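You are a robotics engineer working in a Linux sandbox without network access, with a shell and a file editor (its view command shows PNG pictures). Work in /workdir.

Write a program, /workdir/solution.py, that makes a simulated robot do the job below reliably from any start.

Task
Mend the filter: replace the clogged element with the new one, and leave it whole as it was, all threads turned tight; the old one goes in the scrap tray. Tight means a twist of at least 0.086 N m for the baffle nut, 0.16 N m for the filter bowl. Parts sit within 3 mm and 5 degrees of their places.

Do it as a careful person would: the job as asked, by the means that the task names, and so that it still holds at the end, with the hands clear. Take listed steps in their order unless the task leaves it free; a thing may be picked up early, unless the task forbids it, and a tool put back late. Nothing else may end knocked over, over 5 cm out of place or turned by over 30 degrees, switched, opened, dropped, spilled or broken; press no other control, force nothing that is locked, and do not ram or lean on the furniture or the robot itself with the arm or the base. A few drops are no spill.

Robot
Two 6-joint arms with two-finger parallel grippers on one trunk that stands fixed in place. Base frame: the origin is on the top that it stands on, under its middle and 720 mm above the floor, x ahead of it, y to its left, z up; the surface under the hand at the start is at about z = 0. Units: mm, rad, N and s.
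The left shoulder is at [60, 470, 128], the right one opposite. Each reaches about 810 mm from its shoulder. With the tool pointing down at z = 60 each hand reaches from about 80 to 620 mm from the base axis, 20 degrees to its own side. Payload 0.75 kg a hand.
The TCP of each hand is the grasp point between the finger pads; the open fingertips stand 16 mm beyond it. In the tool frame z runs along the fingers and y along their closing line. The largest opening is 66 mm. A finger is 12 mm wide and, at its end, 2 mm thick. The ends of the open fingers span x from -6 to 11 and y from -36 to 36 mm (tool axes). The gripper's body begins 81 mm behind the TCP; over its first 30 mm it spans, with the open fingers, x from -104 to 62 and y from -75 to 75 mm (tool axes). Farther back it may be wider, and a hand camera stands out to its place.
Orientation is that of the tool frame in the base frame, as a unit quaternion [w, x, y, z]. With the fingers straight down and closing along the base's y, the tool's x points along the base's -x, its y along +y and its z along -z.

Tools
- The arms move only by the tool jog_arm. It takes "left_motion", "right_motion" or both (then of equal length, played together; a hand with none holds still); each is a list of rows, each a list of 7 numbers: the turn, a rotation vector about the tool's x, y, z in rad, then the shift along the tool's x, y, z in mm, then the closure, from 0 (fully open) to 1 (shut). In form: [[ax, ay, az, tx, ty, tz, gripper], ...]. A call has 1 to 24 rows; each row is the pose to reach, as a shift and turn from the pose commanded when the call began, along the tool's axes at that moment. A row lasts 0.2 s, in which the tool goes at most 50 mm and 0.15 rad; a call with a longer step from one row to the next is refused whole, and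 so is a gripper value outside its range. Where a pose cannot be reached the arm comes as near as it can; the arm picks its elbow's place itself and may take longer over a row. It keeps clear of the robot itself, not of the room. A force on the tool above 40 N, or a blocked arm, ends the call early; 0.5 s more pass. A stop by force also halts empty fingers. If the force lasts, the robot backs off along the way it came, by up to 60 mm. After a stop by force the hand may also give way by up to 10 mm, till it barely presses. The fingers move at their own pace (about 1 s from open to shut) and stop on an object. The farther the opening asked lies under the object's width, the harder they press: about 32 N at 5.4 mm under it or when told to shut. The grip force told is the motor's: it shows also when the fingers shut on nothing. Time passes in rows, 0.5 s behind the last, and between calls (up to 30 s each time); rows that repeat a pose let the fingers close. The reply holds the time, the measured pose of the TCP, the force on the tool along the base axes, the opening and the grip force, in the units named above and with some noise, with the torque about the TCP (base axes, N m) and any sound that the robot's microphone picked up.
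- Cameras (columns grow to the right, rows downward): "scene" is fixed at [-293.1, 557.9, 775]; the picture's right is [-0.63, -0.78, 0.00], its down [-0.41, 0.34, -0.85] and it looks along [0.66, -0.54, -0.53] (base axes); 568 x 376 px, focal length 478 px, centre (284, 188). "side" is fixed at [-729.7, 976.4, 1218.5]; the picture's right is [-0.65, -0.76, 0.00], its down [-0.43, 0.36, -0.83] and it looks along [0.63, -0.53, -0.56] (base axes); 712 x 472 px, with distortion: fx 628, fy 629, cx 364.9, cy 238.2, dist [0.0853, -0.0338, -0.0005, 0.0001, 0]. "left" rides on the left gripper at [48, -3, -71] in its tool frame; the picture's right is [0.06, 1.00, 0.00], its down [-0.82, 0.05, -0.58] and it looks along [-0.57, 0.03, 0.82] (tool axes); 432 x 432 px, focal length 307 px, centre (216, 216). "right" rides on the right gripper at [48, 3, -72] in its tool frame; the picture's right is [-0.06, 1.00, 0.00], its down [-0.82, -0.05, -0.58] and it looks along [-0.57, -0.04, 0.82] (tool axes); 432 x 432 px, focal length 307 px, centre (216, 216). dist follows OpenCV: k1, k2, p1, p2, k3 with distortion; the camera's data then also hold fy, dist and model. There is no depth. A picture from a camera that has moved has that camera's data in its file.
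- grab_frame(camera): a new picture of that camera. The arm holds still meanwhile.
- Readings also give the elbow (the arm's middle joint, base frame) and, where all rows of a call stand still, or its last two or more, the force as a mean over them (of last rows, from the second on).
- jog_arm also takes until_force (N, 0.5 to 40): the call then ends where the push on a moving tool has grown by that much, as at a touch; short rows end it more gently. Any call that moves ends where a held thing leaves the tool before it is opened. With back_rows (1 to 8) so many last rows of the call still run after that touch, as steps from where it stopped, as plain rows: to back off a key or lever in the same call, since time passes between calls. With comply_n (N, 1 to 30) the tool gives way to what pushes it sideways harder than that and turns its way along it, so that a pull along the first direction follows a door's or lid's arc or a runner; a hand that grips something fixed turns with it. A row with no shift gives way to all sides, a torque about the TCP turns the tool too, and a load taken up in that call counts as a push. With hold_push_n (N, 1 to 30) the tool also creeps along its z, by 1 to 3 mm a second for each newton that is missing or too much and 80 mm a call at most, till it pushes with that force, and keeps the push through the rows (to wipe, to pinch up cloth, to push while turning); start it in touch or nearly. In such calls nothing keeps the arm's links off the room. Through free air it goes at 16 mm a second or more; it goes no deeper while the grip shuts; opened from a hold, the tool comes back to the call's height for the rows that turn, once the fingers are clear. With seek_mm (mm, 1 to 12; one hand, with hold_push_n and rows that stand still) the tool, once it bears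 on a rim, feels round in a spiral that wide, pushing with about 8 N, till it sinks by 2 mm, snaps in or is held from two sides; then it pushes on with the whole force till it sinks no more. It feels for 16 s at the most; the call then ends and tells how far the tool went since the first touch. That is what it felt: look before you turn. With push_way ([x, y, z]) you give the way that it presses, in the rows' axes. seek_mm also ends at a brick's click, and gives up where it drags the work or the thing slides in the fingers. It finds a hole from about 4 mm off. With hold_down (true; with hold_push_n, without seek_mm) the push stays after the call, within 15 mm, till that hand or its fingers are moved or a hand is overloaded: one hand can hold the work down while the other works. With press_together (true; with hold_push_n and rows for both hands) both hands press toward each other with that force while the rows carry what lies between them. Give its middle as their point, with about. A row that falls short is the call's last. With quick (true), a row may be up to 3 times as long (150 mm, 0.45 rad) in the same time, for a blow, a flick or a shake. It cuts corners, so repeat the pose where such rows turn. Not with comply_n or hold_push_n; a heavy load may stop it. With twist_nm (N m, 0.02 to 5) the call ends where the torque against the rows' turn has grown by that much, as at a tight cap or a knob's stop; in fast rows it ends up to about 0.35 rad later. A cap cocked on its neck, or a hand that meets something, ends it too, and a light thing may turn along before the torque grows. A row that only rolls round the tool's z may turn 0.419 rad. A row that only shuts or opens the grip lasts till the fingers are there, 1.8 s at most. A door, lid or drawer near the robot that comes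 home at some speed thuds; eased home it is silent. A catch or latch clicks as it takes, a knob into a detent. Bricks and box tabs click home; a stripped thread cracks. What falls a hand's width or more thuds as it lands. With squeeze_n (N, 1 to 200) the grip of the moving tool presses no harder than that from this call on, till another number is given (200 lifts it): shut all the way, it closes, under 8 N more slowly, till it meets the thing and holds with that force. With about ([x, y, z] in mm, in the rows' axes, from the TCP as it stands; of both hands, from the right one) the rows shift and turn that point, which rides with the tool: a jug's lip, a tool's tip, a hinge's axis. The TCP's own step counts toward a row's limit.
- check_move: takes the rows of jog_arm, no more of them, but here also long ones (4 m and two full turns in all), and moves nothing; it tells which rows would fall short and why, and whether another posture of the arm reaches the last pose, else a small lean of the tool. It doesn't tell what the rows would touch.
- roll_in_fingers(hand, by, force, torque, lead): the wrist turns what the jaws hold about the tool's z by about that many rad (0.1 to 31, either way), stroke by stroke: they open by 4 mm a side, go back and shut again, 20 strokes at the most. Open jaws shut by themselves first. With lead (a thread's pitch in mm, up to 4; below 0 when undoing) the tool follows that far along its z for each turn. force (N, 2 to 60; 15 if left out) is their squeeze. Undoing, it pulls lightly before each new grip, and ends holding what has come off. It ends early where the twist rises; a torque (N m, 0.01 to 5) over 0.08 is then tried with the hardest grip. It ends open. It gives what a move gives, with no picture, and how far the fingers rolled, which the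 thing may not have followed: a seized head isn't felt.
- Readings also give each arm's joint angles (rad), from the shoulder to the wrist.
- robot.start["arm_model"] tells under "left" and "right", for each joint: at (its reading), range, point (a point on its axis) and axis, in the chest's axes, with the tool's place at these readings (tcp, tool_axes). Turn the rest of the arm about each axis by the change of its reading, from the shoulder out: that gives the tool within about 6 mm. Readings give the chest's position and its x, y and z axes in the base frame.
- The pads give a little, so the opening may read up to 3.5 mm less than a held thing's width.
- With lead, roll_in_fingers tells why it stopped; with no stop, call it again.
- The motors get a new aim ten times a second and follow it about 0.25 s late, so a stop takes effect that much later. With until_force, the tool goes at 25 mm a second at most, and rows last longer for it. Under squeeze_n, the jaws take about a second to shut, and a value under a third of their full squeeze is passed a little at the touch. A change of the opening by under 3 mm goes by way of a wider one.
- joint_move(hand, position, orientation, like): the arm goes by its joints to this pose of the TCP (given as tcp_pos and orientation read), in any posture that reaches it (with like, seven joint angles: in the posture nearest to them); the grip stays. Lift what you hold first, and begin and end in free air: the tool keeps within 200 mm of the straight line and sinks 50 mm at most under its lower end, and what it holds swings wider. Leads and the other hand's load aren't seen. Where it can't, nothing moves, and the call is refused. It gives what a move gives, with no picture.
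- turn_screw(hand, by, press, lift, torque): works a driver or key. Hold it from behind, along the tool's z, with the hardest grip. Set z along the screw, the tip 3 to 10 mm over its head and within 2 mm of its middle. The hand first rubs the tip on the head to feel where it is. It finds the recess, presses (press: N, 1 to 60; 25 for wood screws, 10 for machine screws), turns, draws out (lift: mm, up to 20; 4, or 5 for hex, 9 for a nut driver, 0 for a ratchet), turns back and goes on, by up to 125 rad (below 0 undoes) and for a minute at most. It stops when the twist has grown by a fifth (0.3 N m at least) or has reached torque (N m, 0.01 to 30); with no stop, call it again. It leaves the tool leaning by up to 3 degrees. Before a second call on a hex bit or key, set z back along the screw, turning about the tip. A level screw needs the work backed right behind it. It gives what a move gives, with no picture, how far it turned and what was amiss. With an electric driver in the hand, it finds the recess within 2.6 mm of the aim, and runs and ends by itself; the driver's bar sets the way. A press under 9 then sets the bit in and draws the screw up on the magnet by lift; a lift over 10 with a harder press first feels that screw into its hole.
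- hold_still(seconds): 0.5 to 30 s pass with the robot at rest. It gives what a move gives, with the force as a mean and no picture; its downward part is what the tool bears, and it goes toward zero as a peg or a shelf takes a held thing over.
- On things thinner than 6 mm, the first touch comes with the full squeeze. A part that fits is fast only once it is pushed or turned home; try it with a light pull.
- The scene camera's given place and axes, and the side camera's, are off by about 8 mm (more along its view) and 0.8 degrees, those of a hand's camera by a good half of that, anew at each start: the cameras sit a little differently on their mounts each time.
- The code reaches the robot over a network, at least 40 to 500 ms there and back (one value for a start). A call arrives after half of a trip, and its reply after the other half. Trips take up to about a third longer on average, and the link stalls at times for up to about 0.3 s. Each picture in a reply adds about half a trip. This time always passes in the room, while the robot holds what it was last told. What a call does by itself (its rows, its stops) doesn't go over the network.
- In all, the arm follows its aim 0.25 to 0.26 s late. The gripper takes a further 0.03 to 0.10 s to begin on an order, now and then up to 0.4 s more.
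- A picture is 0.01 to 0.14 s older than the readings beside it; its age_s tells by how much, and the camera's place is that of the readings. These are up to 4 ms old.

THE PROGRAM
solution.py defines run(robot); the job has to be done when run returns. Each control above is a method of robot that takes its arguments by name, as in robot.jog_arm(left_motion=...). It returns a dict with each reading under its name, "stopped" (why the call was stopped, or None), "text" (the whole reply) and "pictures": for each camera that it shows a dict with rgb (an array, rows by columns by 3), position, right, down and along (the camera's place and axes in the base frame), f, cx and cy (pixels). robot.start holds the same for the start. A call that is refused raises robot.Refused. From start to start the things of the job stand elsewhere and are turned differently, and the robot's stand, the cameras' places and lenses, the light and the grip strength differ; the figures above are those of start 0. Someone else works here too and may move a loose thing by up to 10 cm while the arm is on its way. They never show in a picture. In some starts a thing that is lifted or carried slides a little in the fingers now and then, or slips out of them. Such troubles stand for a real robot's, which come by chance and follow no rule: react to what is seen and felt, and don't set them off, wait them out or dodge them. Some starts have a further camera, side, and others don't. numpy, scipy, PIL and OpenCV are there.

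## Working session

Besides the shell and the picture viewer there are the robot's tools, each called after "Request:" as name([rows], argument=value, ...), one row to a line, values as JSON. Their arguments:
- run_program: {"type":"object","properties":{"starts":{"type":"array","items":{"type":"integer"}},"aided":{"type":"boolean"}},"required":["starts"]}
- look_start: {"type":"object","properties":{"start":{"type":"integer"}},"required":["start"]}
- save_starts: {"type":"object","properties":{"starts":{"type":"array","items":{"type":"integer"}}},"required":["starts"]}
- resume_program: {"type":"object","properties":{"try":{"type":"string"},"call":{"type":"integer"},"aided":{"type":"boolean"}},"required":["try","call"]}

Start 0 reads:
t: 0.0
left_tcp_pos: [396.9, 470.9, 281.5]
left_orientation: [-0.004, -0.001, 1.0, -0.001]
left_ft_force: [-0.6, 0.7, 0.5]
left_torque: [0.03, -0.07, 0.03]
left_finger_gap: 66.0
left_gripper_force: 0.0
left_joint angles: [-0.003, -0.054, 0.0, 1.457, 0.002, 1.749, -0.002]
left_elbow: [103.2, 470.0, 431.1]
right_tcp_pos: [334.5, -404.3, 286.0]
right_orientation: [-0.005, -0.001, 1.0, -0.002]
right_ft_force: [0.3, 1.0, 0.2]
right_torque: [0.03, 0.01, -0.02]
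right_finger_gap: 66.0
right_gripper_force: 0.1
right_joint angles: [0.236, -0.232, 0.0, 1.628, -0.002, 1.758, 0.234]
right_elbow: [48.9, -472.9, 434.0]
chest position: [-0.0, -0.1, 128.0]
chest axes: [[1.0, 0.0004, 0.0], [-0.0004, 1.0, 0.0], [0.0, 0.0, 1.0]]
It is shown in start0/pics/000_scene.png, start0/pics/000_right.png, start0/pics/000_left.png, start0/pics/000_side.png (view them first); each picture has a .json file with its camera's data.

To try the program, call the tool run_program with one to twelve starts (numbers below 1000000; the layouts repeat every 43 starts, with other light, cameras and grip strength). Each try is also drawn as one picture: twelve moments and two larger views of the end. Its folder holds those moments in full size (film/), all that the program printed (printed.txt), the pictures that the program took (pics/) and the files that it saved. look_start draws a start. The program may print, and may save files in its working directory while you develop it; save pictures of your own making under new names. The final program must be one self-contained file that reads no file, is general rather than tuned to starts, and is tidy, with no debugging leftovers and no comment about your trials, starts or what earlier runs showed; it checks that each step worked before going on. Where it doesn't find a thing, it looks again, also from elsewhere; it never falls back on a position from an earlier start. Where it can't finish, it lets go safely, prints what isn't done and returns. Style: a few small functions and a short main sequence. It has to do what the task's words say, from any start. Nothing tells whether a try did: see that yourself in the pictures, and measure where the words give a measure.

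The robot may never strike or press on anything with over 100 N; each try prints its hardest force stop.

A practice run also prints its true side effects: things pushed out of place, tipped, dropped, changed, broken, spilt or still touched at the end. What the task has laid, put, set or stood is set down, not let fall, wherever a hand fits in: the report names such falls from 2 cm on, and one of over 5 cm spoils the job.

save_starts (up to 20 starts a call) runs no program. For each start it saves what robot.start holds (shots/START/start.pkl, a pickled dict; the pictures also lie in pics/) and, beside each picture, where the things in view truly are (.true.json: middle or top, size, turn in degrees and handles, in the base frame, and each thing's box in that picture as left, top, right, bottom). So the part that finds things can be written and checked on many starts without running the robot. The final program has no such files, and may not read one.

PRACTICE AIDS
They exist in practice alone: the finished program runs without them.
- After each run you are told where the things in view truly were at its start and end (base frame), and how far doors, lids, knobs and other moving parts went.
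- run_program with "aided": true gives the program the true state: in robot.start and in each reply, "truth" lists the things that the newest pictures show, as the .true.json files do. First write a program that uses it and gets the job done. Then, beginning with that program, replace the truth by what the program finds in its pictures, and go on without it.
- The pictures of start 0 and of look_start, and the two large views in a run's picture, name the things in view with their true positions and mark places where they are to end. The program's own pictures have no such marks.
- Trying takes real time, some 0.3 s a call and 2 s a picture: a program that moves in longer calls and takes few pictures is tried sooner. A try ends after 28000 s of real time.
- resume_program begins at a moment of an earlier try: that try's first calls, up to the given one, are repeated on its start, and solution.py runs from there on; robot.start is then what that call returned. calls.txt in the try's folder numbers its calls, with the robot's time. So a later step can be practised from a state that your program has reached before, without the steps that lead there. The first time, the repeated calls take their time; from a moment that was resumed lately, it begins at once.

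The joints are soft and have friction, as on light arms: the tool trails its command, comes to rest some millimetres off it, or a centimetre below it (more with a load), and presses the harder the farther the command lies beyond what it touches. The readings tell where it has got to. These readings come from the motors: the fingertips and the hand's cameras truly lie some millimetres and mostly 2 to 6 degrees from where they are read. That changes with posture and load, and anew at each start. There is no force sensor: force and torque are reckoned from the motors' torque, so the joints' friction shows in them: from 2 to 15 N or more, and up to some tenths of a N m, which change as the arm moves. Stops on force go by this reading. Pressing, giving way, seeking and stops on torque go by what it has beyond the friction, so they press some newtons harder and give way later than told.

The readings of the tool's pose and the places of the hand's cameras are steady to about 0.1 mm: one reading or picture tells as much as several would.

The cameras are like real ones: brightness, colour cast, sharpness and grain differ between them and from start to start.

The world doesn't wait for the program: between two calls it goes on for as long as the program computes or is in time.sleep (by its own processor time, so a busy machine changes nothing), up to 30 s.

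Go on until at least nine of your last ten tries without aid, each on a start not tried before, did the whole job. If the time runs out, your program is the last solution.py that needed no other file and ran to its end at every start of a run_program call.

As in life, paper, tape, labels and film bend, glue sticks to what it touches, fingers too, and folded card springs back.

```bash
cd /workdir; ls -laR . | head -50; cat start0/pics/*.json; nproc; free -g; python3 -c "import cv2, scipy, numpy; print(cv2.__version__, scipy.__version__, numpy.__version__)"; pip list 2>/dev/null
```

```text
.:
total 16
drwxr-xr-x  4 agent agent 4096 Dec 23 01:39 .
drwxr-xr-x 22 root  root  4096 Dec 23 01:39 ..
drwxr-xr-x  2 agent agent 4096 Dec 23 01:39 pics
drwxr-xr-x  3 agent agent 4096 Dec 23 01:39 start0

./pics:
total 8
drwxr-xr-x 2 agent agent 4096 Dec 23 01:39 .
drwxr-xr-x 4 agent agent 4096 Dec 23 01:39 ..

./start0:
total 12
drwxr-xr-x 3 agent agent 4096 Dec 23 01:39 .
drwxr-xr-x 4 agent agent 4096 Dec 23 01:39 ..
drwxr-xr-x 2 agent agent 4096 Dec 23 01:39 pics

./start0/pics:
total 1164
drwxr-xr-x 2 agent agent   4096 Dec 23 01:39 .
drwxr-xr-x 3 agent agent   4096 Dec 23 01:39 ..
-rw-r--r-- 1 agent agent    195 Jan  1  1970 000_left.json
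-rw-r--r-- 1 agent agent 236507 Jan  1  1970 000_left.png
-rw-r--r-- 1 agent agent    198 Jan  1  1970 000_right.json
-rw-r--r-- 1 agent agent 206688 Jan  1  1970 000_right.png
-rw-r--r-- 1 agent agent    194 Jan  1  1970 000_scene.json
-rw-r--r-- 1 agent agent 289006 Jan  1  1970 000_scene.png
-rw-r--r-- 1 agent agent    276 Jan  1  1970 000_side.json
-rw-r--r-- 1 agent agent 426032 Jan  1  1970 000_side.png
{"position": [350.0, 467.4, 352.0], "right": [-0.0607, 0.9982, -0.002], "down": [0.8219, 0.0511, 0.5673], "along": [0.5664, 0.0327, -0.8235], "f": 307.4, "cx": 216.0, "cy": 216.0, "age_s": 0.047}{"position": [287.5, -402.2, 358.0], "right": [0.0597, 0.9982, -0.0057], "down": [0.8225, -0.0459, 0.5668], "along": [0.5655, -0.0385, -0.8239], "f": 307.4, "cx": 216.0, "cy": 216.0, "age_s": 0.041}{"position": [-293.1, 557.9, 775.0], "right": [-0.632, -0.775, 0.0], "down": [-0.4123, 0.3362, -0.8467], "along": [0.6562, -0.5352, -0.532], "f": 478.3, "cx": 284.0, "cy": 188.0, "age_s": 0.079}{"position": [-729.7, 976.4, 1218.5], "right": [-0.6453, -0.764, 0.0], "down": [-0.4282, 0.3617, -0.8281], "along": [0.6326, -0.5344, -0.5606], "f": 628.0, "cx": 364.9, "cy": 238.2, "fy": 629.0, "dist": [0.0853, -0.0338, -0.0005, 0.0001, 0], "model": "radial", "age_s": 0.112}2
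               total        used        free      shared  buff/cache   available
Mem:               3           0           3           0           0           3
Swap:              0           0           0
4.12.0 1.16.1 2.3.5
```

View /workdir/start0/pics/000_scene.png

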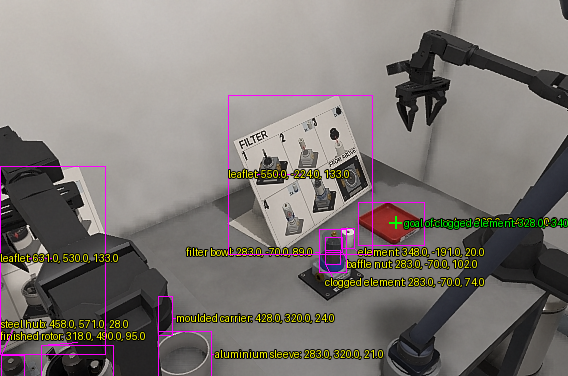

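View /workdir/start0/pics/000_right.png

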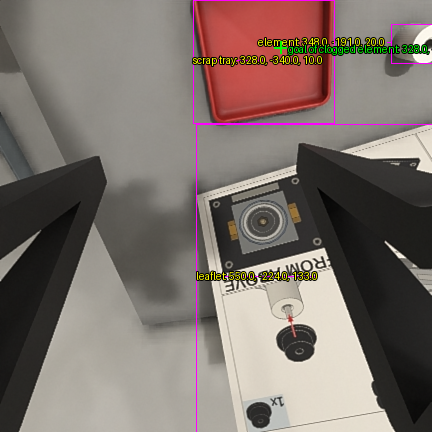

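View /workdir/start0/pics/000_left.png

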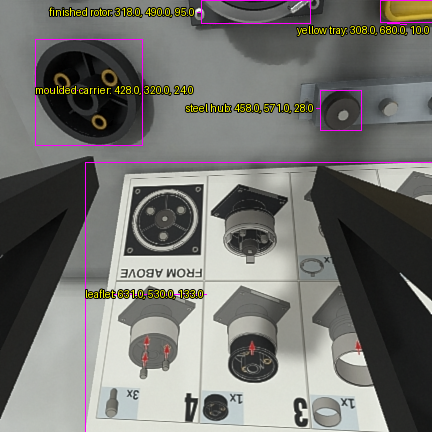

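View /workdir/start0/pics/000_side.png

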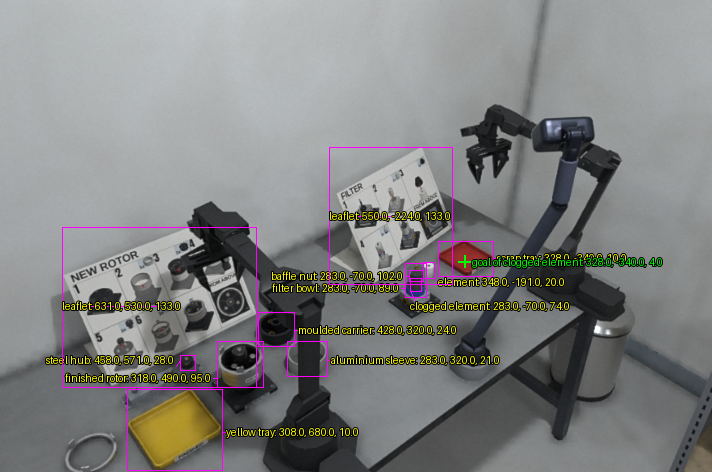

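Request:
save_starts(starts=[0,1,2,3,4,5,6,7,8,9,10,11,12,13,14,15,16,17,18,19])

```text
shots/0: start.pkl, pics/000_scene.true.json, pics/000_right.true.json, pics/000_left.true.json, pics/000_side.true.json
shots/1: start.pkl, pics/000_scene.true.json, pics/000_right.true.json, pics/000_left.true.json, pics/000_side.true.json
shots/2: start.pkl, pics/000_scene.true.json, pics/000_right.true.json, pics/000_left.true.json, pics/000_side.true.json
shots/3: start.pkl, pics/000_scene.true.json, pics/000_right.true.json, pics/000_left.true.json, pics/000_side.true.json
shots/4: start.pkl, pics/000_scene.true.json, pics/000_right.true.json, pics/000_left.true.json, pics/000_side.true.json
shots/5: start.pkl, pics/000_scene.true.json, pics/000_right.true.json, pics/000_left.true.json, pics/000_side.true.json
shots/6: start.pkl, pics/000_scene.true.json, pics/000_right.true.json, pics/000_left.true.json, pics/000_side.true.json
shots/7: start.pkl, pics/000_scene.true.json, pics/000_right.true.json, pics/000_left.true.json, pics/000_side.true.json
shots/8: start.pkl, pics/000_scene.true.json, pics/000_right.true.json, pics/000_left.true.json, pics/000_side.true.json
shots/9: start.pkl, pics/000_scene.true.json, pics/000_right.true.json, pics/000_left.true.json, pics/000_side.true.json
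shots/10: start.pkl, pics/000_scene.true.json, pics/000_right.true.json, pics/000_left.true.json, pics/000_side.true.json
shots/11: start.pkl, pics/000_scene.true.json, pics/000_right.true.json, pics/000_left.true.json, pics/000_side.true.json
shots/12: start.pkl, pics/000_scene.true.json, pics/000_right.true.json, pics/000_left.true.json, pics/000_side.true.json
shots/13: start.pkl, pics/000_scene.true.json, pics/000_right.true.json, pics/000_left.true.json, pics/000_side.true.json
shots/14: start.pkl, pics/000_scene.true.json, pics/000_right.true.json, pics/000_left.true.json, pics/000_side.true.json
shots/15: start.pkl, pics/000_scene.true.json, pics/000_right.true.json, pics/000_left.true.json, pics/000_side.true.json
shots/16: start.pkl, pics/000_scene.true.json, pics/000_right.true.json, pics/000_left.true.json, pics/000_side.true.json
shots/17: start.pkl, pics/000_scene.true.json, pics/000_right.true.json, pics/000_left.true.json, pics/000_side.true.json
shots/18: start.pkl, pics/000_scene.true.json, pics/000_right.true.json, pics/000_left.true.json, pics/000_side.true.json
shots/19: start.pkl, pics/000_scene.true.json, pics/000_right.true.json, pics/000_left.true.json, pics/000_side.true.json
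```

Request:
save_starts(starts=[20,21,22,23,24,25,26,27,28,29,30,31,32,33,34,35,36,37,38,39])

```text
shots/20: start.pkl, pics/000_scene.true.json, pics/000_right.true.json, pics/000_left.true.json, pics/000_side.true.json
shots/21: start.pkl, pics/000_scene.true.json, pics/000_right.true.json, pics/000_left.true.json, pics/000_side.true.json
shots/22: start.pkl, pics/000_scene.true.json, pics/000_right.true.json, pics/000_left.true.json, pics/000_side.true.json
shots/23: start.pkl, pics/000_scene.true.json, pics/000_right.true.json, pics/000_left.true.json, pics/000_side.true.json
shots/24: start.pkl, pics/000_scene.true.json, pics/000_right.true.json, pics/000_left.true.json, pics/000_side.true.json
shots/25: start.pkl, pics/000_scene.true.json, pics/000_right.true.json, pics/000_left.true.json, pics/000_side.true.json
shots/26: start.pkl, pics/000_scene.true.json, pics/000_right.true.json, pics/000_left.true.json, pics/000_side.true.json
shots/27: start.pkl, pics/000_scene.true.json, pics/000_right.true.json, pics/000_left.true.json, pics/000_side.true.json
shots/28: start.pkl, pics/000_scene.true.json, pics/000_right.true.json, pics/000_left.true.json, pics/000_side.true.json
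shots/29: start.pkl, pics/000_scene.true.json, pics/000_right.true.json, pics/000_left.true.json, pics/000_side.true.json
shots/30: start.pkl, pics/000_scene.true.json, pics/000_right.true.json, pics/000_left.true.json, pics/000_side.true.json
shots/31: start.pkl, pics/000_scene.true.json, pics/000_right.true.json, pics/000_left.true.json, pics/000_side.true.json
shots/32: start.pkl, pics/000_scene.true.json, pics/000_right.true.json, pics/000_left.true.json, pics/000_side.true.json
shots/33: start.pkl, pics/000_scene.true.json, pics/000_right.true.json, pics/000_left.true.json, pics/000_side.true.json
shots/34: start.pkl, pics/000_scene.true.json, pics/000_right.true.json, pics/000_left.true.json, pics/000_side.true.json
shots/35: start.pkl, pics/000_scene.true.json, pics/000_right.true.json, pics/000_left.true.json, pics/000_side.true.json
shots/36: start.pkl, pics/000_scene.true.json, pics/000_right.true.json, pics/000_left.true.json, pics/000_side.true.json
shots/37: start.pkl, pics/000_scene.true.json, pics/000_right.true.json, pics/000_left.true.json, pics/000_side.true.json
shots/38: start.pkl, pics/000_scene.true.json, pics/000_right.true.json, pics/000_left.true.json, pics/000_side.true.json
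shots/39: start.pkl, pics/000_scene.true.json, pics/000_right.true.json, pics/000_left.true.json, pics/000_side.true.json
```

```bash
cd /workdir; ls -R shots/0; cat shots/0/pics/000_scene.true.json; echo; python3 -c "
import pickle, numpy as np
s=pickle.load(open('shots/0/start.pkl','rb'))
for k,v in s.items():
    if k=='pictures':
        for c,p in v.items():
            print(c,{a:(b.shape if a=='rgb' else b) for a,b in p.items()})
    else: print(k,':',v)
"
```

```text
shots/0:
pics
start.pkl

shots/0/pics:
000_left.json
000_left.png
000_left.true.json
000_right.json
000_right.png
000_right.true.json
000_scene.json
000_scene.png
000_scene.true.json
000_side.json
000_side.png
000_side.true.json
{"time_s": 0.0, "things": [{"name": "element", "centre": [348.0, -191.0, 20.0], "size": [32.0, 32.0, 40.0], "yaw": 90.0, "tilt": 0, "foot_top_z": [0.0, 40.0], "box": [341, 228, 354, 248]}, {"name": "baffle nut", "centre": [283.0, -70.0, 102.0], "size": [38.0, 38.0, 16.0], "yaw": -90.0, "tilt": 0, "foot_top_z": [94.0, 110.0], "box": [325, 237, 342, 252]}, {"name": "filter bowl", "centre": [283.0, -70.0, 89.0], "size": [58.0, 58.0, 93.0], "yaw": -90.0, "tilt": 0, "foot_top_z": [42.0, 135.0], "box": [319, 229, 346, 272]}, {"name": "clogged element", "centre": [283.0, -70.0, 74.0], "size": [32.0, 32.0, 40.0], "yaw": -90.0, "tilt": 0, "foot_top_z": [54.0, 94.0], "box": [325, 250, 340, 264]}, {"name": "scrap tray", "top": [328.0, -340.0, 4.0], "size": [118.0, 118.0], "yaw": -90.0}, {"name": "finished rotor", "centre": [318.0, 490.0, 95.0], "size": [107.0, 107.0, 78.0], "yaw": -90.0, "tilt": 0, "foot_top_z": [56.0, 134.0], "box": [41, 345, 113, 376]}, {"name": "steel hub", "centre": [458.0, 571.0, 28.0], "size": [34.0, 34.0, 43.0], "yaw": -90.0, "tilt": 0, "foot_top_z": [6.0, 49.0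], "box": [1, 355, 24, 376]}, {"name": "scrap tray", "centre": [328.0, -340.0, 10.0], "size": [130.0, 130.0, 20.0], "yaw": -90.0, "tilt": 0, "foot_top_z": [0.0, 20.0], "box": [358, 202, 424, 245]}, {"name": "moulded carrier", "centre": [428.0, 320.0, 24.0], "size": [100.0, 100.0, 48.0], "yaw": -90.0, "tilt": 0, "foot_top_z": [0.0, 48.0], "box": [158, 296, 172, 335]}, {"name": "leaflet", "centre": [631.0, 530.0, 133.0], "size": [420.0, 193.0, 265.0], "yaw": -90.0, "tilt": 0, "foot_top_z": [0.0, 265.0], "box": [0, 166, 105, 354]}, {"name": "aluminium sleeve", "centre": [283.0, 320.0, 21.0], "size": [100.0, 100.0, 42.0], "yaw": -90.0, "tilt": 0, "foot_top_z": [0.0, 42.0], "box": [158, 331, 211, 376]}, {"name": "leaflet", "centre": [550.0, -224.0, 133.0], "size": [420.0, 193.0, 265.0], "yaw": -81.0, "tilt": 0, "foot_top_z": [0.0, 265.0], "box": [228, 95, 372, 254]}, {"name": "yellow tray", "centre": [308.0, 680.0, 10.0], "size": [160.0, 160.0, 20.0], "yaw": -90.0, "tilt": 0, "foot_top_z": [0.0, 20.0]}]}
stopped : None
text : t: 0.0
left_tcp_pos: [396.9, 470.9, 281.5]
left_orientation: [-0.004, -0.001, 1.0, -0.001]
left_ft_force: [-0.6, 0.7, 0.5]
left_torque: [0.03, -0.07, 0.03]
left_finger_gap: 66.0
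left_gripper_force: 0.0
left_joint angles: [-0.003, -0.054, 0.0, 1.457, 0.002, 1.749, -0.002]
left_elbow: [103.2, 470.0, 431.1]
right_tcp_pos: [334.5, -404.3, 286.0]
right_orientation: [-0.005, -0.001, 1.0, -0.002]
right_ft_force: [0.3, 1.0, 0.2]
right_torque: [0.03, 0.01, -0.02]
right_finger_gap: 66.0
right_gripper_force: 0.1
right_joint angles: [0.236, -0.232, 0.0, 1.628, -0.002, 1.758, 0.234]
right_elbow: [48.9, -472.9, 434.0]
chest position: [-0.0, -0.1, 128.0]
chest axes: [[1.0, 0.0004, 0.0], [-0.0004, 1.0, 0.0], [0.0, 0.0, 1.0]]
t : 0.0
left_tcp_pos : [396.9, 470.9, 281.5]
left_orientation : [-0.004, -0.001, 1.0, -0.001]
left_ft_force : [-0.6, 0.7, 0.5]
left_torque : [0.03, -0.07, 0.03]
left_finger_gap : 66.0
left_gripper_force : 0.0
left_joint angles : [-0.003, -0.054, 0.0, 1.457, 0.002, 1.749, -0.002]
left_elbow : [103.2, 470.0, 431.1]
right_tcp_pos : [334.5, -404.3, 286.0]
right_orientation : [-0.005, -0.001, 1.0, -0.002]
right_ft_force : [0.3, 1.0, 0.2]
right_torque : [0.03, 0.01, -0.02]
right_finger_gap : 66.0
right_gripper_force : 0.1
right_joint angles : [0.236, -0.232, 0.0, 1.628, -0.002, 1.758, 0.234]
right_elbow : [48.9, -472.9, 434.0]
chest position : [-0.0, -0.1, 128.0]
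chest axes : [[1.0, 0.0004, 0.0], [-0.0004, 1.0, 0.0], [0.0, 0.0, 1.0]]
scene {'position': array([-293.1,  557.9,  775. ]), 'right': array([-0.632, -0.775,  0.   ]), 'down': array([-0.4123,  0.3362, -0.8467]), 'along': array([ 0.6562, -0.5352, -0.532 ]), 'f': 478.3, 'cx': 284.0, 'cy': 188.0, 'age_s': 0.079, 'rgb': (376, 568, 3)}
right {'position': array([ 287.5, -402.2,  358. ]), 'right': array([ 0.0597,  0.9982, -0.0057]), 'down': array([ 0.8225, -0.0459,  0.5668]), 'along': array([ 0.5655, -0.0385, -0.8239]), 'f': 307.4, 'cx': 216.0, 'cy': 216.0, 'age_s': 0.041, 'rgb': (432, 432, 3)}
left {'position': array([350. , 467.4, 352. ]), 'right': array([-0.0607,  0.9982, -0.002 ]), 'down': array([0.8219, 0.0511, 0.5673]), 'along': array([ 0.5664,  0.0327, -0.8235]), 'f': 307.4, 'cx': 216.0, 'cy': 216.0, 'age_s': 0.047, 'rgb': (432, 432, 3)}
side {'position': array([-729.7,  976.4, 1218.5]), 'right': array([-0.6453, -0.764 ,  0.    ]), 'down': array([-0.4282,  0.3617, -0.8281]), 'along': array([ 0.6326, -0.5344, -0.5606]), 'f': 628.0, 'cx': 364.9, 'cy': 238.2, 'fy': 629.0, 'dist': array([ 0.0853, -0.0338, -0.0005,  0.0001,  0.    ]), 'model': 'radial', 'age_s': 0.112, 'rgb': (472, 712, 3)}
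arm_model : {'left': {'at': [-0.00314, -0.05498, 0.0, 1.45735, 0.00175, 1.74847, -0.00209], 'range': [[-3.05433, 3.05433], [-1.81514, 1.22173], [0.0, 0.0], [0.03491, 3.10669], [-3.05433, 3.05433], [-1.8326, 2.19911], [-3.05433, 3.05433]], 'point': [[60.0, 470.0, -48.0], [60.0, 470.0, 0.0], [60.0, 470.0, 0.0], [103.0, 470.1, 302.9], [300.2, 470.8, 336.4], [398.8, 471.1, 353.1], [397.8, 470.9, 248.4]], 'axis': [[0.0, 0.0, -1.0], [-0.0031, 1.0, 0.0], [0.0, 0.0, 0.0], [-0.0031, 1.0, 0.0], [-0.9859, -0.0031, -0.1675], [-0.0028, 1.0, -0.0017], [0.0093, 0.0017, 1.0]], 'slides': [False, False, False, False, False, False, False], 'tcp': [397.0, 470.7, 153.4], 'tool_axes': [[-1.0, -0.0016, 0.0085], [-0.0016, 1.0, -0.0017], [-0.0085, -0.0017, -1.0]]}, 'right': {'at': [0.23527, -0.23213, 0.0, 1.62787, -0.0014, 1.75702, 0.23353], 'range': [[-3.05433, 3.05433], [-1.81514, 1.22173], [0.0, 0.0], [0.03491, 3.10669], [-3.05433, 3.05433], [-1.8326, 2.19911], [-3.05433, 3.05433]], 'point': [[60.0, -470.0, -48.0], [60.0, -470.0, 0.0], [60.0, -470.0, 0.0], [49.3, -472.6, 305.7], [240.8, -426.7, 340.5], [336.5, -403.7, 357.9], [335.4, -404.1, 253.2]], 'axis': [[0.0, 0.0, 1.0], [-0.2332, 0.9724, 0.0], [0.0, 0.0, 0.0], [-0.2332, 0.9724, 0.0], [0.9576, 0.2296, 0.1741], [-0.2329, 0.9725, -0.0014], [-0.0105, -0.004, -0.9999]], 'slides': [False, False, False, False, False, False, False], 'tcp': [334.5, -404.5, 158.2], 'tool_axes': [[-1.0, -0.0007, 0.0097], [-0.0008, 1.0, -0.004], [-0.0097, -0.004, -0.9999]]}}
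```

Request:
save_starts(starts=[40,41,42])

```text
shots/40: start.pkl, pics/000_scene.true.json, pics/000_right.true.json, pics/000_left.true.json, pics/000_side.true.json
shots/41: start.pkl, pics/000_scene.true.json, pics/000_right.true.json, pics/000_left.true.json, pics/000_side.true.json
shots/42: start.pkl, pics/000_scene.true.json, pics/000_right.true.json, pics/000_left.true.json, pics/000_side.true.json
```

```bash
cd /workdir; mkdir -p tools v; cat > tools/truth.py <<'E'
import json,glob,pickle,numpy as np
def truth(i):
    T=[]
    for f in sorted(glob.glob(f'/workdir/shots/{i}/pics/*.true.json')):
        for t in json.load(open(f))['things']:
            t.pop('box',None)
            if t not in T: T.append(t)
    return T
def start(i): return pickle.load(open(f'/workdir/shots/{i}/start.pkl','rb'))
if __name__=='__main__':
  for i in range(40):
    s=start(i)
    print(i,s['left_tcp_pos'],s['right_tcp_pos'],s['chest position'], s['pictures']['scene']['position'], list(s['pictures']))
    print('    ', '; '.join(f"{t['name']} {[int(x) for x in t['centre']]} {[int(x) for x in t['size']]} {t['yaw']:.0f}" for t in truth(i) if 'centre' in t))
E
python3 tools/truth.py | head -24
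```

```text
0 [396.9, 470.9, 281.5] [334.5, -404.3, 286.0] [-0.0, -0.1, 128.0] [-293.1  557.9  775. ] ['scene', 'right', 'left', 'side']
     element [348, -191, 20] [32, 32, 40] 90; baffle nut [283, -70, 102] [38, 38, 16] -90; filter bowl [283, -70, 89] [58, 58, 93] -90; clogged element [283, -70, 74] [32, 32, 40] -90; finished rotor [318, 490, 95] [107, 107, 78] -90; steel hub [458, 571, 28] [34, 34, 43] -90; scrap tray [328, -340, 10] [130, 130, 20] -90; moulded carrier [428, 320, 24] [100, 100, 48] -90; leaflet [631, 530, 133] [420, 193, 265] -90; aluminium sleeve [283, 320, 21] [100, 100, 42] -90; leaflet [550, -224, 133] [420, 193, 265] -81; yellow tray [308, 680, 10] [160, 160, 20] -90
1 [397.0, 470.5, 280.5] [328.7, -258.1, 286.2] [0.1, 0.1, 127.9] [-303.4  593.8  741. ] ['scene', 'right', 'left', 'side']
     element [317, 52, 20] [32, 32, 40] -35; baffle nut [283, -70, 102] [38, 38, 16] -90; filter bowl [283, -70, 89] [58, 58, 93] -90; clogged element [283, -70, 74] [32, 32, 40] -90; finished rotor [318, 490, 95] [107, 107, 78] -90; steel hub [458, 571, 28] [34, 34, 43] -90; scrap tray [364, -209, 10] [130, 130, 20] -82; moulded carrier [428, 320, 24] [100, 100, 48] -90; leaflet [632, 530, 133] [420, 193, 265] -90; leaflet [571, -166, 133] [420, 193, 265] -85; aluminium sleeve [283, 320, 21] [100, 100, 42] -90; yellow tray [308, 680, 10] [160, 160, 20] -90
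2 [396.3, 470.7, 281.9] [361.2, -313.7, 286.7] [0.0, 0.1, 128.0] [-235.3  370.3  870.8] ['scene', 'right', 'left', 'side']
     element [297, 61, 20] [32, 32, 40] -74; baffle nut [283, -70, 102] [38, 38, 16] -90; filter bowl [283, -70, 89] [58, 58, 93] -90; clogged element [283, -70, 74] [32, 32, 40] -90; finished rotor [318, 490, 95] [107, 107, 78] -90; steel hub [458, 571, 28] [34, 34, 43] -90; moulded carrier [428, 320, 24] [100, 100, 48] -90; leaflet [631, 530, 133] [420, 193, 265] -90; scrap tray [274, -204, 10] [130, 130, 20] -2; aluminium sleeve [283, 320, 21] [100, 100, 42] -90; yellow tray [308, 680, 10] [160, 160, 20] -90; leaflet [532, 14, 133] [420, 193, 265] -78
3 [300.3, 470.7, 326.7] [315.9, -274.9, 316.6] [-0.1, -0.1, 128.0] [-333.9 -500.5  722.9] ['scene', 'right', 'left', 'side']
     element [198, 29, 20] [32, 32, 40] -146; baffle nut [283, -70, 102] [38, 38, 16] -90; filter bowl [283, -70, 89] [58, 58, 93] -90; clogged element [283, -70, 74] [32, 32, 40] -90; finished rotor [318, 490, 95] [107, 107, 78] -90; scrap tray [280, -283, 10] [130, 130, 20] -160; aluminium sleeve [283, 320, 21] [100, 100, 42] -90; steel hub [458, 571, 28] [34, 34, 43] -90; moulded carrier [428, 320, 24] [100, 100, 48] -90; yellow tray [308, 680, 10] [160, 160, 20] -90; leaflet [536, -24, 133] [420, 193, 265] -101; leaflet [631, 530, 133] [420, 193, 265] -90
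4 [300.5, 470.0, 326.8] [300.4, -469.8, 326.3] [-0.0, -0.1, 127.7] [-356.4 -472.2  842.1] ['scene', 'right', 'left', 'side']
     element [153, -99, 20] [32, 32, 40] 122; baffle nut [233, -20, 102] [38, 38, 16] -90; filter bowl [233, -20, 89] [58, 58, 93] -90; clogged element [233, -20, 74] [32, 32, 40] -90; finished rotor [268, 540, 95] [107, 107, 78] -90; aluminium sleeve [233, 370, 21] [100, 100, 42] -90; moulded carrier [378, 370, 24] [100, 100, 48] -90; steel hub [408, 621, 28] [34, 34, 43] -90; scrap tray [278, -290, 10] [130, 130, 20] -90; leaflet [582, 580, 133] [420, 193, 265] -90; yellow tray [258, 730, 10] [160, 160, 20] -90
5 [300.7, 470.8, 326.4] [300.3, -469.9, 326.1] [-0.1, 0.1, 128.2] [-187.3  827.5 1137.8] ['scene', 'right', 'left', 'side']
     element [320, -147, 20] [32, 32, 40] -79; baffle nut [233, -20, 102] [38, 38, 16] -90; filter bowl [233, -20, 89] [58, 58, 93] -90; clogged element [233, -20, 74] [32, 32, 40] -90; finished rotor [268, 540, 95] [107, 107, 78] -90; aluminium sleeve [233, 370, 21] [100, 100, 42] -90; moulded carrier [378, 370, 24] [100, 100, 48] -90; steel hub [408, 621, 28] [34, 34, 43] -90; leaflet [582, 580, 133] [420, 193, 265] -90; yellow tray [258, 730, 10] [160, 160, 20] -90
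6 [300.7, 470.7, 326.2] [300.2, -470.0, 326.6] [0.0, 0.2, 128.1] [-257.1  522.4  867.8] ['scene', 'right', 'left', 'side']
     element [161, -214, 20] [32, 32, 40] -16; baffle nut [233, -20, 102] [38, 38, 16] -90; filter bowl [233, -20, 89] [58, 58, 93] -90; clogged element [233, -20, 74] [32, 32, 40] -90; finished rotor [268, 540, 95] [107, 107, 78] -90; aluminium sleeve [233, 370, 21] [100, 100, 42] -90; moulded carrier [378, 370, 24] [100, 100, 48] -90; steel hub [408, 621, 28] [34, 34, 43] -90; scrap tray [278, -290, 10] [130, 130, 20] -90; leaflet [582, 580, 133] [420, 193, 265] -90; yellow tray [258, 730, 10] [160, 160, 20] -90; leaflet [529, -170, 133] [420, 193, 265] -94
7 [300.7, 470.6, 326.1] [300.0, -469.9, 326.5] [-0.1, 0.1, 128.0] [-172.   698.1  758.6] ['scene', 'right', 'left', 'side']
     element [131, -90, 20] [32, 32, 40] -60; baffle nut [233, -70, 102] [38, 38, 16] -90; filter bowl [233, -70, 89] [58, 58, 93] -90; clogged element [233, -70, 74] [32, 32, 40] -90; finished rotor [268, 490, 95] [107, 107, 78] -90; steel hub [408, 571, 28] [34, 34, 43] -90; aluminium sleeve [233, 320, 21] [100, 100, 42] -90; moulded carrier [378, 320, 24] [100, 100, 48] -90; leaflet [582, 530, 133] [420, 193, 265] -90; yellow tray [258, 680, 10] [160, 160, 20] -90; scrap tray [274, -218, 10] [130, 130, 20] 179; leaflet [504, -194, 133] [420, 193, 265] -99
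8 [300.3, 470.5, 325.8] [358.5, -449.7, 324.8] [-0.1, -0.1, 127.9] [-225.6 -457.5  846.9] ['scene', 'right', 'left', 'side']
     element [243, -160, 20] [32, 32, 40] -125; baffle nut [283, -20, 102] [38, 38, 16] -90; filter bowl [283, -20, 89] [58, 58, 93] -90; clogged element [283, -20, 74] [32, 32, 40] -90; finished rotor [318, 540, 95] [107, 107, 78] -90; aluminium sleeve [283, 370, 21] [100, 100, 42] -90; moulded carrier [428, 370, 24] [100, 100, 48] -90; scrap tray [328, -290, 10] [130, 130, 20] -90; steel hub [458, 621, 28] [34, 34, 43] -90; yellow tray [308, 730, 10] [160, 160, 20] -90; leaflet [631, 580, 133] [420, 193, 265] -90
9 [396.5, 470.0, 282.7] [359.4, -352.0, 286.5] [0.1, 0.1, 127.8] [-388.1 -667.5  998.6] ['scene', 'right', 'left', 'side']
     element [356, -187, 20] [32, 32, 40] -143; baffle nut [283, -70, 102] [38, 38, 16] -90; filter bowl [283, -70, 89] [58, 58, 93] -90; clogged element [283, -70, 74] [32, 32, 40] -90; finished rotor [318, 490, 95] [107, 107, 78] -90; steel hub [458, 571, 28] [34, 34, 43] -90; moulded carrier [428, 320, 24] [100, 100, 48] -90; leaflet [631, 530, 133] [420, 193, 265] -90; aluminium sleeve [283, 320, 21] [100, 100, 42] -90; scrap tray [185, -234, 10] [130, 130, 20] -159; yellow tray [308, 680, 10] [160, 160, 20] -90; leaflet [623, -52, 133] [420, 193, 265] -93
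10 [300.8, 469.9, 325.9] [300.4, -469.8, 326.8] [0.1, 0.1, 127.8] [-192.8  467.   937.1] ['scene', 'right', 'left', 'side']
     element [123, -147, 20] [32, 32, 40] -176; baffle nut [233, -70, 102] [38, 38, 16] -90; filter bowl [233, -70, 89] [58, 58, 93] -90; clogged element [233, -70, 74] [32, 32, 40] -90; finished rotor [268, 490, 95] [107, 107, 78] -90; steel hub [408, 571, 28] [34, 34, 43] -90; aluminium sleeve [233, 320, 21] [100, 100, 42] -90; moulded carrier [378, 320, 24] [100, 100, 48] -90; leaflet [582, 530, 133] [420, 193, 265] -90; yellow tray [258, 680, 10] [160, 160, 20] -90; scrap tray [296, -238, 10] [130, 130, 20] 76
11 [300.7, 470.5, 326.1] [327.1, -483.1, 353.6] [0.0, -0.0, 128.2] [-181.1  437.8  926. ] ['scene', 'right', 'left', 'side']
     element [376, -181, 20] [32, 32, 40] -51; baffle nut [283, -70, 102] [38, 38, 16] -90; filter bowl [283, -70, 89] [58, 58, 93] -90; clogged element [283, -70, 74] [32, 32, 40] -90; finished rotor [318, 490, 95] [107, 107, 78] -90; aluminium sleeve [283, 320, 21] [100, 100, 42] -90; steel hub [458, 571, 28] [34, 34, 43] -90; moulded carrier [428, 320, 24] [100, 100, 48] -90; scrap tray [328, -340, 10] [130, 130, 20] -90; yellow tray [308, 680, 10] [160, 160, 20] -90; leaflet [631, 530, 133] [420, 193, 265] -90Traceback (most recent call last):
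  File "/workdir/tools/truth.py", line 14, in <module>
    print('    ', '; '.join(f"{t['name']} {[int(x) for x in t['centre']]} {[int(x) for x in t['size']]} {t['yaw']:.0f}" for t in truth(i) if 'centre' in t))
    ~~~~~^^^^^^^^^^^^^^^^^^^^^^^^^^^^^^^^^^^^^^^^^^^^^^^^^^^^^^^^^^^^^^^^^^^^^^^^^^^^^^^^^^^^^^^^^^^^^^^^^^^^^^^^^^^^^^^^^^^^^^^^^^^^^^^^^^^^^^^^^^^^^^^^^^^
BrokenPipeError: [Errno 32] Broken pipe
```

```bash
cd /workdir; cat > /tmp/a.py <<'E'
import sys; sys.path.insert(0,'/workdir/tools')
from truth import *
import cv2
for i in range(43):
    s=start(i); T=truth(i)
    g=lambda n:[([int(x) for x in t['centre']][:2],int(t['yaw'])) for t in T if t['name']==n and 'centre' in t and t['centre'][1]<400]
    sc=s['pictures']['scene']
    print(i,[int(x) for x in s['right_tcp_pos']],'F',g('filter bowl'),'E',g('element'),'T',g('scrap tray'),'L',g('leaflet'),'cam',sc['position'].astype(int),sc['f'],sc['rgb'].shape[:2], 'side' in s['pictures'], 'dist' in sc, s['pictures']['right']['f'],sorted(set(t['name'] for t in T)-{'element','baffle nut','filter bowl','clogged element','finished rotor','steel hub','scrap tray','moulded carrier','leaflet','aluminium sleeve','yellow tray'}))
ims=[cv2.resize(start(i)['pictures']['scene']['rgb'],(568,376)) for i in range(12)]
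m=np.vstack([np.hstack(ims[r*3:r*3+3]) for r in range(4)])
cv2.imwrite('v/m.png',m[...,::-1])
E
python3 /tmp/a.py
```

```text
0 [334, -404, 286] F [([283, -70], -90)] E [([348, -191], 90)] T [([328, -340], -90)] L [([550, -224], -81)] cam [-293  557  775] 478.3 (376, 568) True False 307.4 []
1 [328, -258, 286] F [([283, -70], -90)] E [([317, 52], -35)] T [([364, -209], -82)] L [([571, -166], -85)] cam [-303  593  741] 516.5 (376, 568) True False 307.4 []
2 [361, -313, 286] F [([283, -70], -90)] E [([297, 61], -74)] T [([274, -204], -2)] L [([532, 14], -78)] cam [-235  370  870] 446.2 (376, 568) True False 307.4 []
3 [315, -274, 316] F [([283, -70], -90)] E [([198, 29], -146)] T [([280, -283], -160)] L [([536, -24], -101)] cam [-333 -500  722] 516.5 (376, 568) True False 307.4 []
4 [300, -469, 326] F [([233, -20], -90)] E [([153, -99], 122)] T [([278, -290], -90)] L [] cam [-356 -472  842] 516.5 (376, 568) True False 307.4 []
5 [300, -469, 326] F [([233, -20], -90)] E [([320, -147], -79)] T [] L [] cam [-187  827 1137] 516.5 (376, 568) True False 307.4 []
6 [300, -470, 326] F [([233, -20], -90)] E [([161, -214], -16)] T [([278, -290], -90)] L [([529, -170], -94)] cam [-257  522  867] 516.5 (376, 568) True False 307.4 []
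7 [300, -469, 326] F [([233, -70], -90)] E [([131, -90], -60)] T [([274, -218], 179)] L [([504, -194], -99)] cam [-172  698  758] 516.5 (376, 568) True False 307.4 []
8 [358, -449, 324] F [([283, -20], -90)] E [([243, -160], -125)] T [([328, -290], -90)] L [] cam [-225 -457  846] 516.5 (376, 568) True False 307.4 []
9 [359, -352, 286] F [([283, -70], -90)] E [([356, -187], -143)] T [([185, -234], -159)] L [([623, -52], -93)] cam [-388 -667  998] 516.5 (376, 568) True False 307.4 []
10 [300, -469, 326] F [([233, -70], -90)] E [([123, -147], -176)] T [([296, -238], 76)] L [] cam [-192  467  937] 516.5 (376, 568) True False 307.4 []
11 [327, -483, 353] F [([283, -70], -90)] E [([376, -181], -51)] T [([328, -340], -90)] L [] cam [-181  437  926] 516.5 (376, 568) True False 307.4 []
12 [330, -256, 286] F [([283, -70], -90)] E [([384, -60], 23)] T [([330, -219], 89)] L [([562, -39], -82)] cam [-126  459  932] 516.5 (376, 568) True False 307.4 []
13 [299, -291, 286] F [([283, -70], -90)] E [([208, 43], -105)] T [([328, -340], -90)] L [([555, -106], -86)] cam [-250  543  879] 516.5 (376, 568) True False 307.4 []
14 [313, -277, 338] F [([283, -70], -90)] E [([163, -70], 126)] T [([377, -204], 145)] L [([597, -184], -86)] cam [-590  824  947] 516.5 (376, 568) True False 307.4 []
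15 [268, -321, 363] F [([283, -120], -90)] E [([350, -28], 79)] T [([243, -282], -110)] L [] cam [-578 -613  878] 516.5 (376, 568) True False 307.4 []
16 [300, -469, 326] F [([233, -120], -90)] E [([143, -84], 114)] T [([144, -239], 78)] L [([498, -189], -79)] cam [-315  342  951] 434.8 (376, 568) True False 307.4 []
17 [341, -362, 286] F [([283, -70], -90)] E [([172, -107], -128)] T [([328, -340], -90)] L [] cam [-285 -446  865] 516.5 (376, 568) True False 307.4 []
18 [300, -470, 326] F [([233, -70], -90)] E [([351, -79], -12)] T [([314, -231], -80)] L [] cam [-219 -382  944] 516.5 (376, 568) True False 307.4 []
19 [300, -470, 326] F [([233, -70], -90)] E [([132, -213], -51)] T [([278, -340], -90)] L [] cam [-160  476  952] 516.5 (376, 568) True False 307.4 []
20 [295, -296, 337] F [([283, -70], -90)] E [([393, -80], -30)] T [([328, -340], -90)] L [] cam [-125  538  888] 516.5 (376, 568) True False 307.4 []
21 [300, -470, 326] F [([233, -20], -90)] E [([337, 10], 161)] T [([278, -290], -90)] L [] cam [-146  525  886] 516.5 (376, 568) True False 307.4 []
22 [294, -297, 349] F [([283, -70], -90)] E [([177, -50], 143)] T [([328, -340], -90)] L [] cam [-169  604  864] 516.5 (376, 568) True False 307.4 []
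23 [300, -470, 326] F [([233, -20], -90)] E [([101, -17], -130)] T [([278, -290], -90)] L [] cam [-430 -619  689] 516.5 (376, 568) True False 307.4 []
24 [300, -469, 325] F [([233, -20], -90)] E [([320, -56], 66)] T [([278, -290], -90)] L [] cam [ -89 -597  859] 464.2 (376, 568) True False 307.4 []
25 [300, -470, 325] F [([233, -20], -90)] E [([280, -150], -123)] T [([278, -290], -90)] L [] cam [-142  685  707] 516.5 (376, 568) True False 307.4 []
26 [285, -307, 316] F [([283, -70], -90)] E [([122, -193], -31)] T [([328, -340], -90)] L [] cam [-179 -405  992] 410.1 (376, 568) True False 307.4 []
27 [300, -469, 325] F [([233, -70], -90)] E [([315, 17], -81)] T [([301, -252], 81)] L [] cam [-375  783 1023] 516.5 (376, 568) True False 307.4 []
28 [332, -362, 317] F [([283, -70], -90)] E [([284, 42], 76)] T [([328, -340], -90)] L [] cam [-228  615  738] 515.1 (376, 568) True False 307.4 []
29 [281, -309, 347] F [([283, -70], -90)] E [([388, -59], -177)] T [([222, -224], -114)] L [] cam [-77 613 840] 516.5 (376, 568) True False 307.4 []
30 [300, -342, 325] F [([283, -120], -90)] E [([216, -34], 54)] T [([359, -293], 12)] L [([606, -184], -98)] cam [-192 -483  853] 516.1 (376, 568) True False 307.4 []
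31 [379, -385, 286] F [([283, -70], -90)] E [([368, -126], -24)] T [([328, -340], -90)] L [([580, -38], -83)] cam [-272  623  710] 487.6 (376, 568) True False 307.4 []
32 [373, -456, 286] F [([283, -70], -90)] E [([195, -149], -162)] T [([328, -340], -90)] L [] cam [-22 683 811] 516.5 (376, 568) True False 307.4 []
33 [300, -470, 326] F [([233, -70], -90)] E [([139, -130], 169)] T [([278, -340], -90)] L [([467, -159], -92)] cam [-184  687  790] 516.5 (376, 568) True False 307.4 []
34 [286, -305, 329] F [([283, -70], -90)] E [([219, -228], 50)] T [([328, -340], -90)] L [([572, -206], -102)] cam [-161  803 1182] 516.5 (376, 568) True False 307.4 []
35 [300, -469, 326] F [([233, -70], -90)] E [([272, -177], 168)] T [([278, -340], -90)] L [] cam [-317  630  657] 516.5 (376, 568) True False 307.4 []
36 [380, -435, 287] F [([283, -70], -90)] E [([174, -32], -54)] T [([328, -340], -90)] L [] cam [-234  658  767] 504.5 (376, 568) True False 307.4 []
37 [372, -336, 286] F [([283, -70], -90)] E [([262, 32], -79)] T [([328, -340], -90)] L [([533, -94], -97)] cam [-132  576  901] 516.5 (376, 568) True False 307.4 []
38 [272, -367, 307] F [([283, -20], -90)] E [([224, -197], 23)] T [([328, -290], -90)] L [] cam [  16  816 1190] 516.5 (376, 568) True False 307.4 []
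39 [278, -312, 360] F [([283, -70], -90)] E [([173, -175], -173)] T [([328, -340], -90)] L [([571, -123], -104)] cam [-297 -315  935] 516.5 (376, 568) True False 307.4 []
40 [322, -368, 315] F [([283, -70], -90)] E [([446, -100], 116)] T [([190, -239], 66)] L [] cam [ -22 -474  876] 460.8 (376, 568) True False 307.4 []
41 [300, -470, 325] F [([233, -20], -90)] E [([232, -153], -124)] T [([278, -290], -90)] L [] cam [-172  465  920] 516.5 (376, 568) True False 307.4 []
42 [322, -464, 349] F [([283, -120], -90)] E [([97, -177], 127)] T [([347, -311], 36)] L [] cam [-270  510  893] 516.5 (376, 568) True False 307.4 []
```

View /workdir/v/m.png

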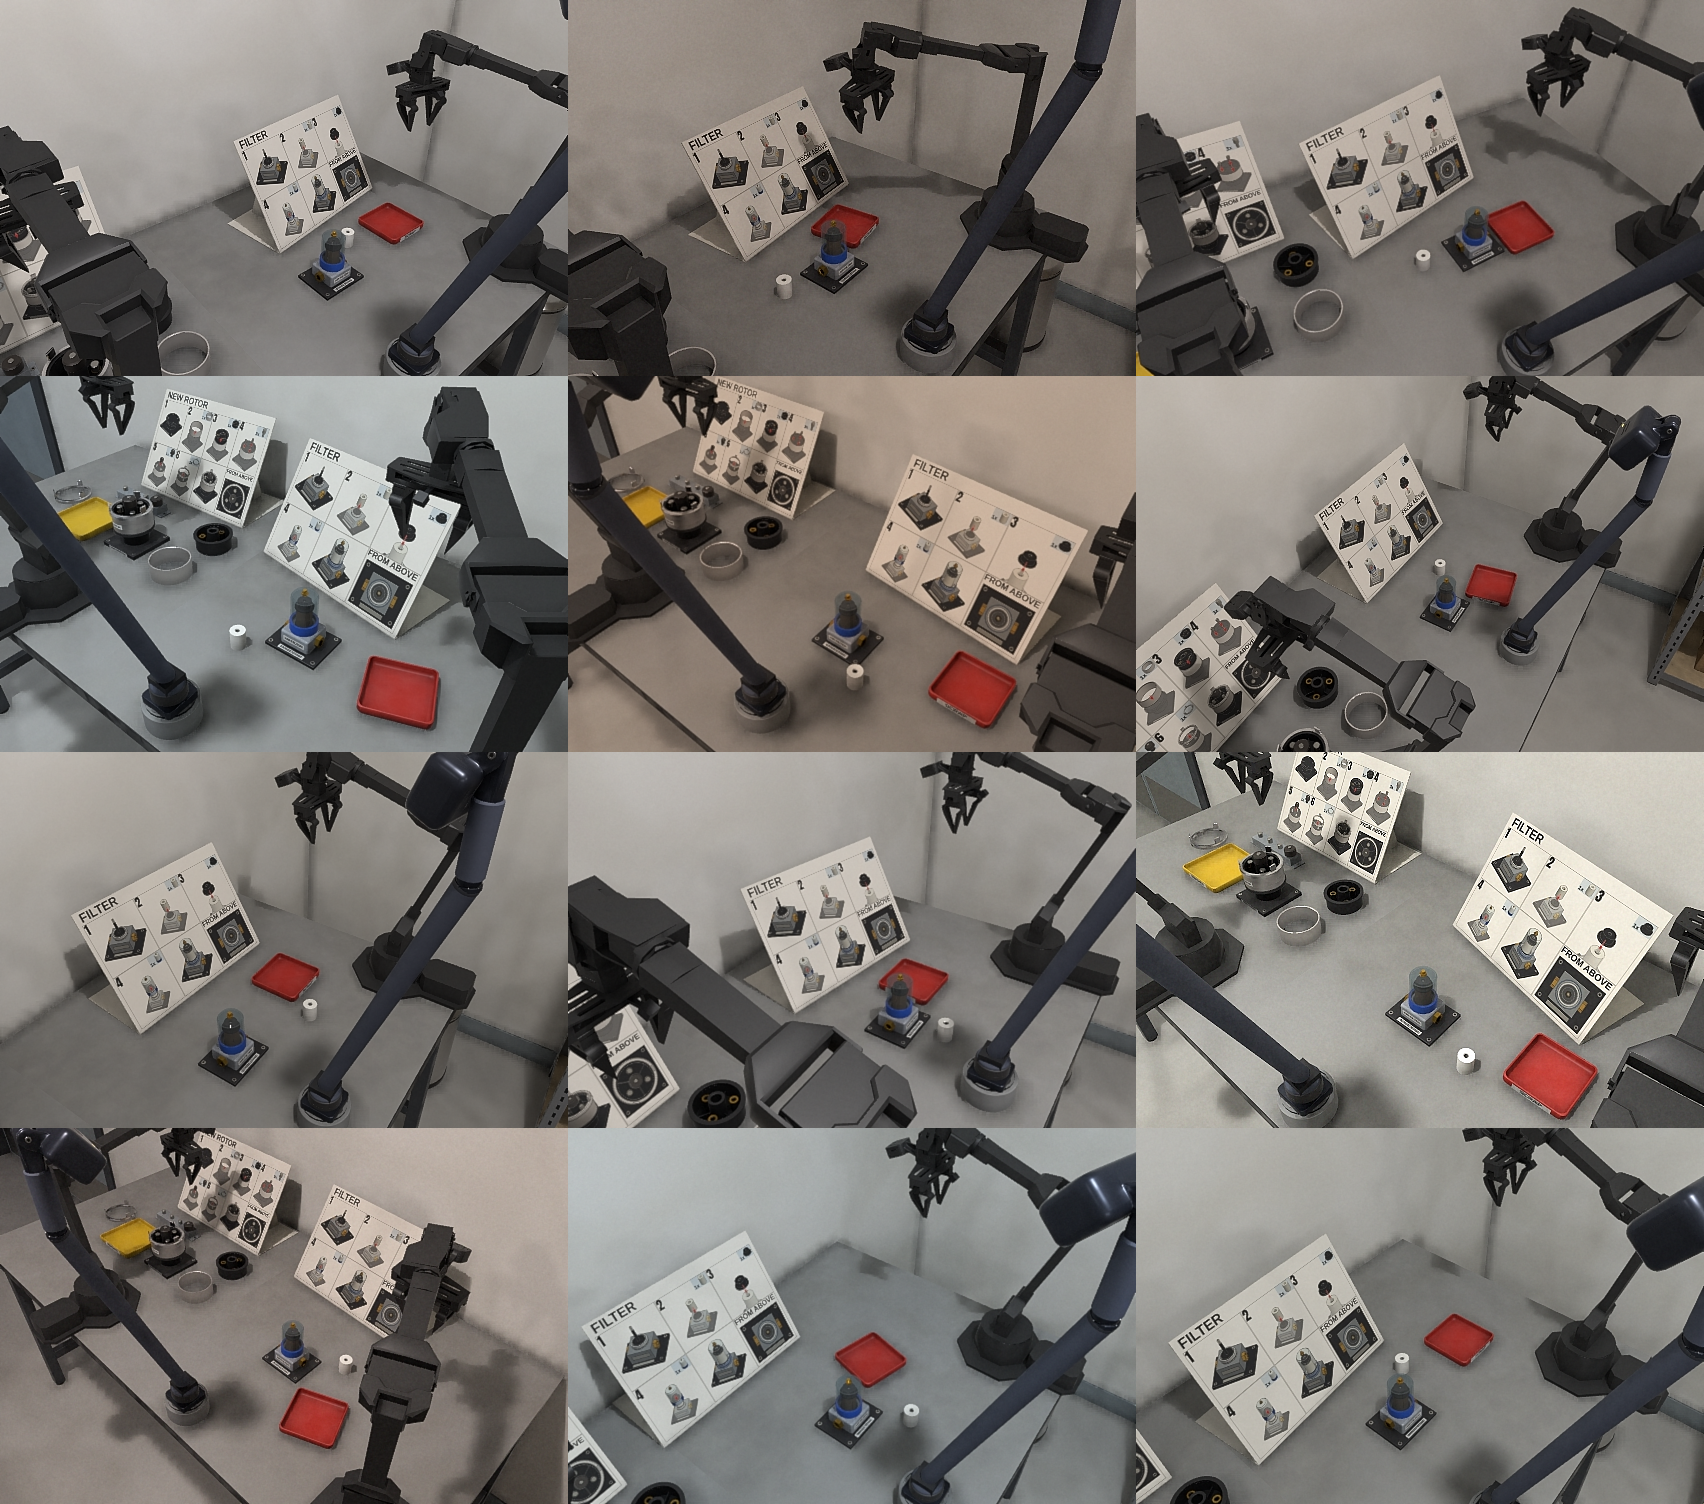

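```bash
cd /workdir; cat > solution.py <<'E'
import numpy as np, pickle
from scipy.spatial.transform import Rotation as Rot

def rot(q): return Rot.from_quat([q[1],q[2],q[3],q[0]]).as_matrix()
DOWN=np.diag([-1.,1,-1])
def Rz(a): return Rot.from_rotvec([0,0,a]).as_matrix()
def Ry(a): return Rot.from_rotvec([0,a,0]).as_matrix()
LOG=[]
class Arm:
    def __init__(s,robot,name):
        s.r=robot; s.n=name; s.last=robot.start
        s.p=np.array(robot.start[name+'_tcp_pos']); s.R=rot(robot.start[name+'_orientation']); s.g=0
    def go(s,p,R=None,g=None,step=40,**k):
        R=s.R if R is None else R; g=s.g if g is None else g
        d=s.R.T@(np.array(p)-s.p); w=Rot.from_matrix(s.R.T@R).as_rotvec()
        n=int(max(1,np.ceil(np.linalg.norm(d)/step),np.ceil(np.linalg.norm(w)/0.14)))
        rows=[[*(w*i/n),*(d*i/n),g] for i in range(1,n+1)]
        o=s.r.jog_arm(**{s.n+'_motion':np.array(rows).tolist()},**k)
        s.p=np.array(p,float); s.R=R; s.g=g; s.last=o
        print('go',s.n,np.round(p),'->',o[s.n+'_tcp_pos'],np.round(np.degrees(Rot.from_matrix(rot(o[s.n+'_orientation'])@R.T).as_rotvec()),2),o[s.n+'_ft_force'],o[s.n+'_torque'],o['stopped'],list(o['pictures']),o['t'])
        return o
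def snap(robot,c):
    o=robot.grab_frame(camera=c); LOG.append(o); return o
def run(robot):
    R=Arm(robot,'right'); L=Arm(robot,'left')
    F=np.array([283,-70,0.])
    o=R.go([334,-404,290]); print(o['text'])
    # leaflet
    R.go([330,-240,250],DOWN@Ry(-0.6)); o=snap(robot,'right'); print(o['text'])
    R.go([400,-140,220],DOWN@Ry(-0.6)); snap(robot,'right')
    R.go([410,-300,220],DOWN@Ry(-0.6)); snap(robot,'right')
    R.go([283,-70,230],DOWN); snap(robot,'right')
    R.go([283,-70,170],DOWN); snap(robot,'right')
    R.go([230,-70,170],DOWN); snap(robot,'right')
    R.go([283,-70,170],Rz(1.06)@DOWN); snap(robot,'right')
    R.go([283-40,-70-70,170],Rz(1.06)@DOWN); snap(robot,'right')
    R.go([283-40,-70-70,100],Rz(1.06)@DOWN); snap(robot,'right')
    R.go([283-40,-70-70,60],Rz(1.06)@DOWN@Ry(-0.6)); snap(robot,'right')
    snap(robot,'scene')
    pickle.dump(LOG,open('log.pkl','wb'))
E
python3 -c "
import solution as s, numpy as np
print((s.DOWN@s.Ry(-0.6)).round(2))"
```

```text
[[-0.83  0.    0.56]
 [ 0.    1.    0.  ]
 [-0.56  0.   -0.83]]
```

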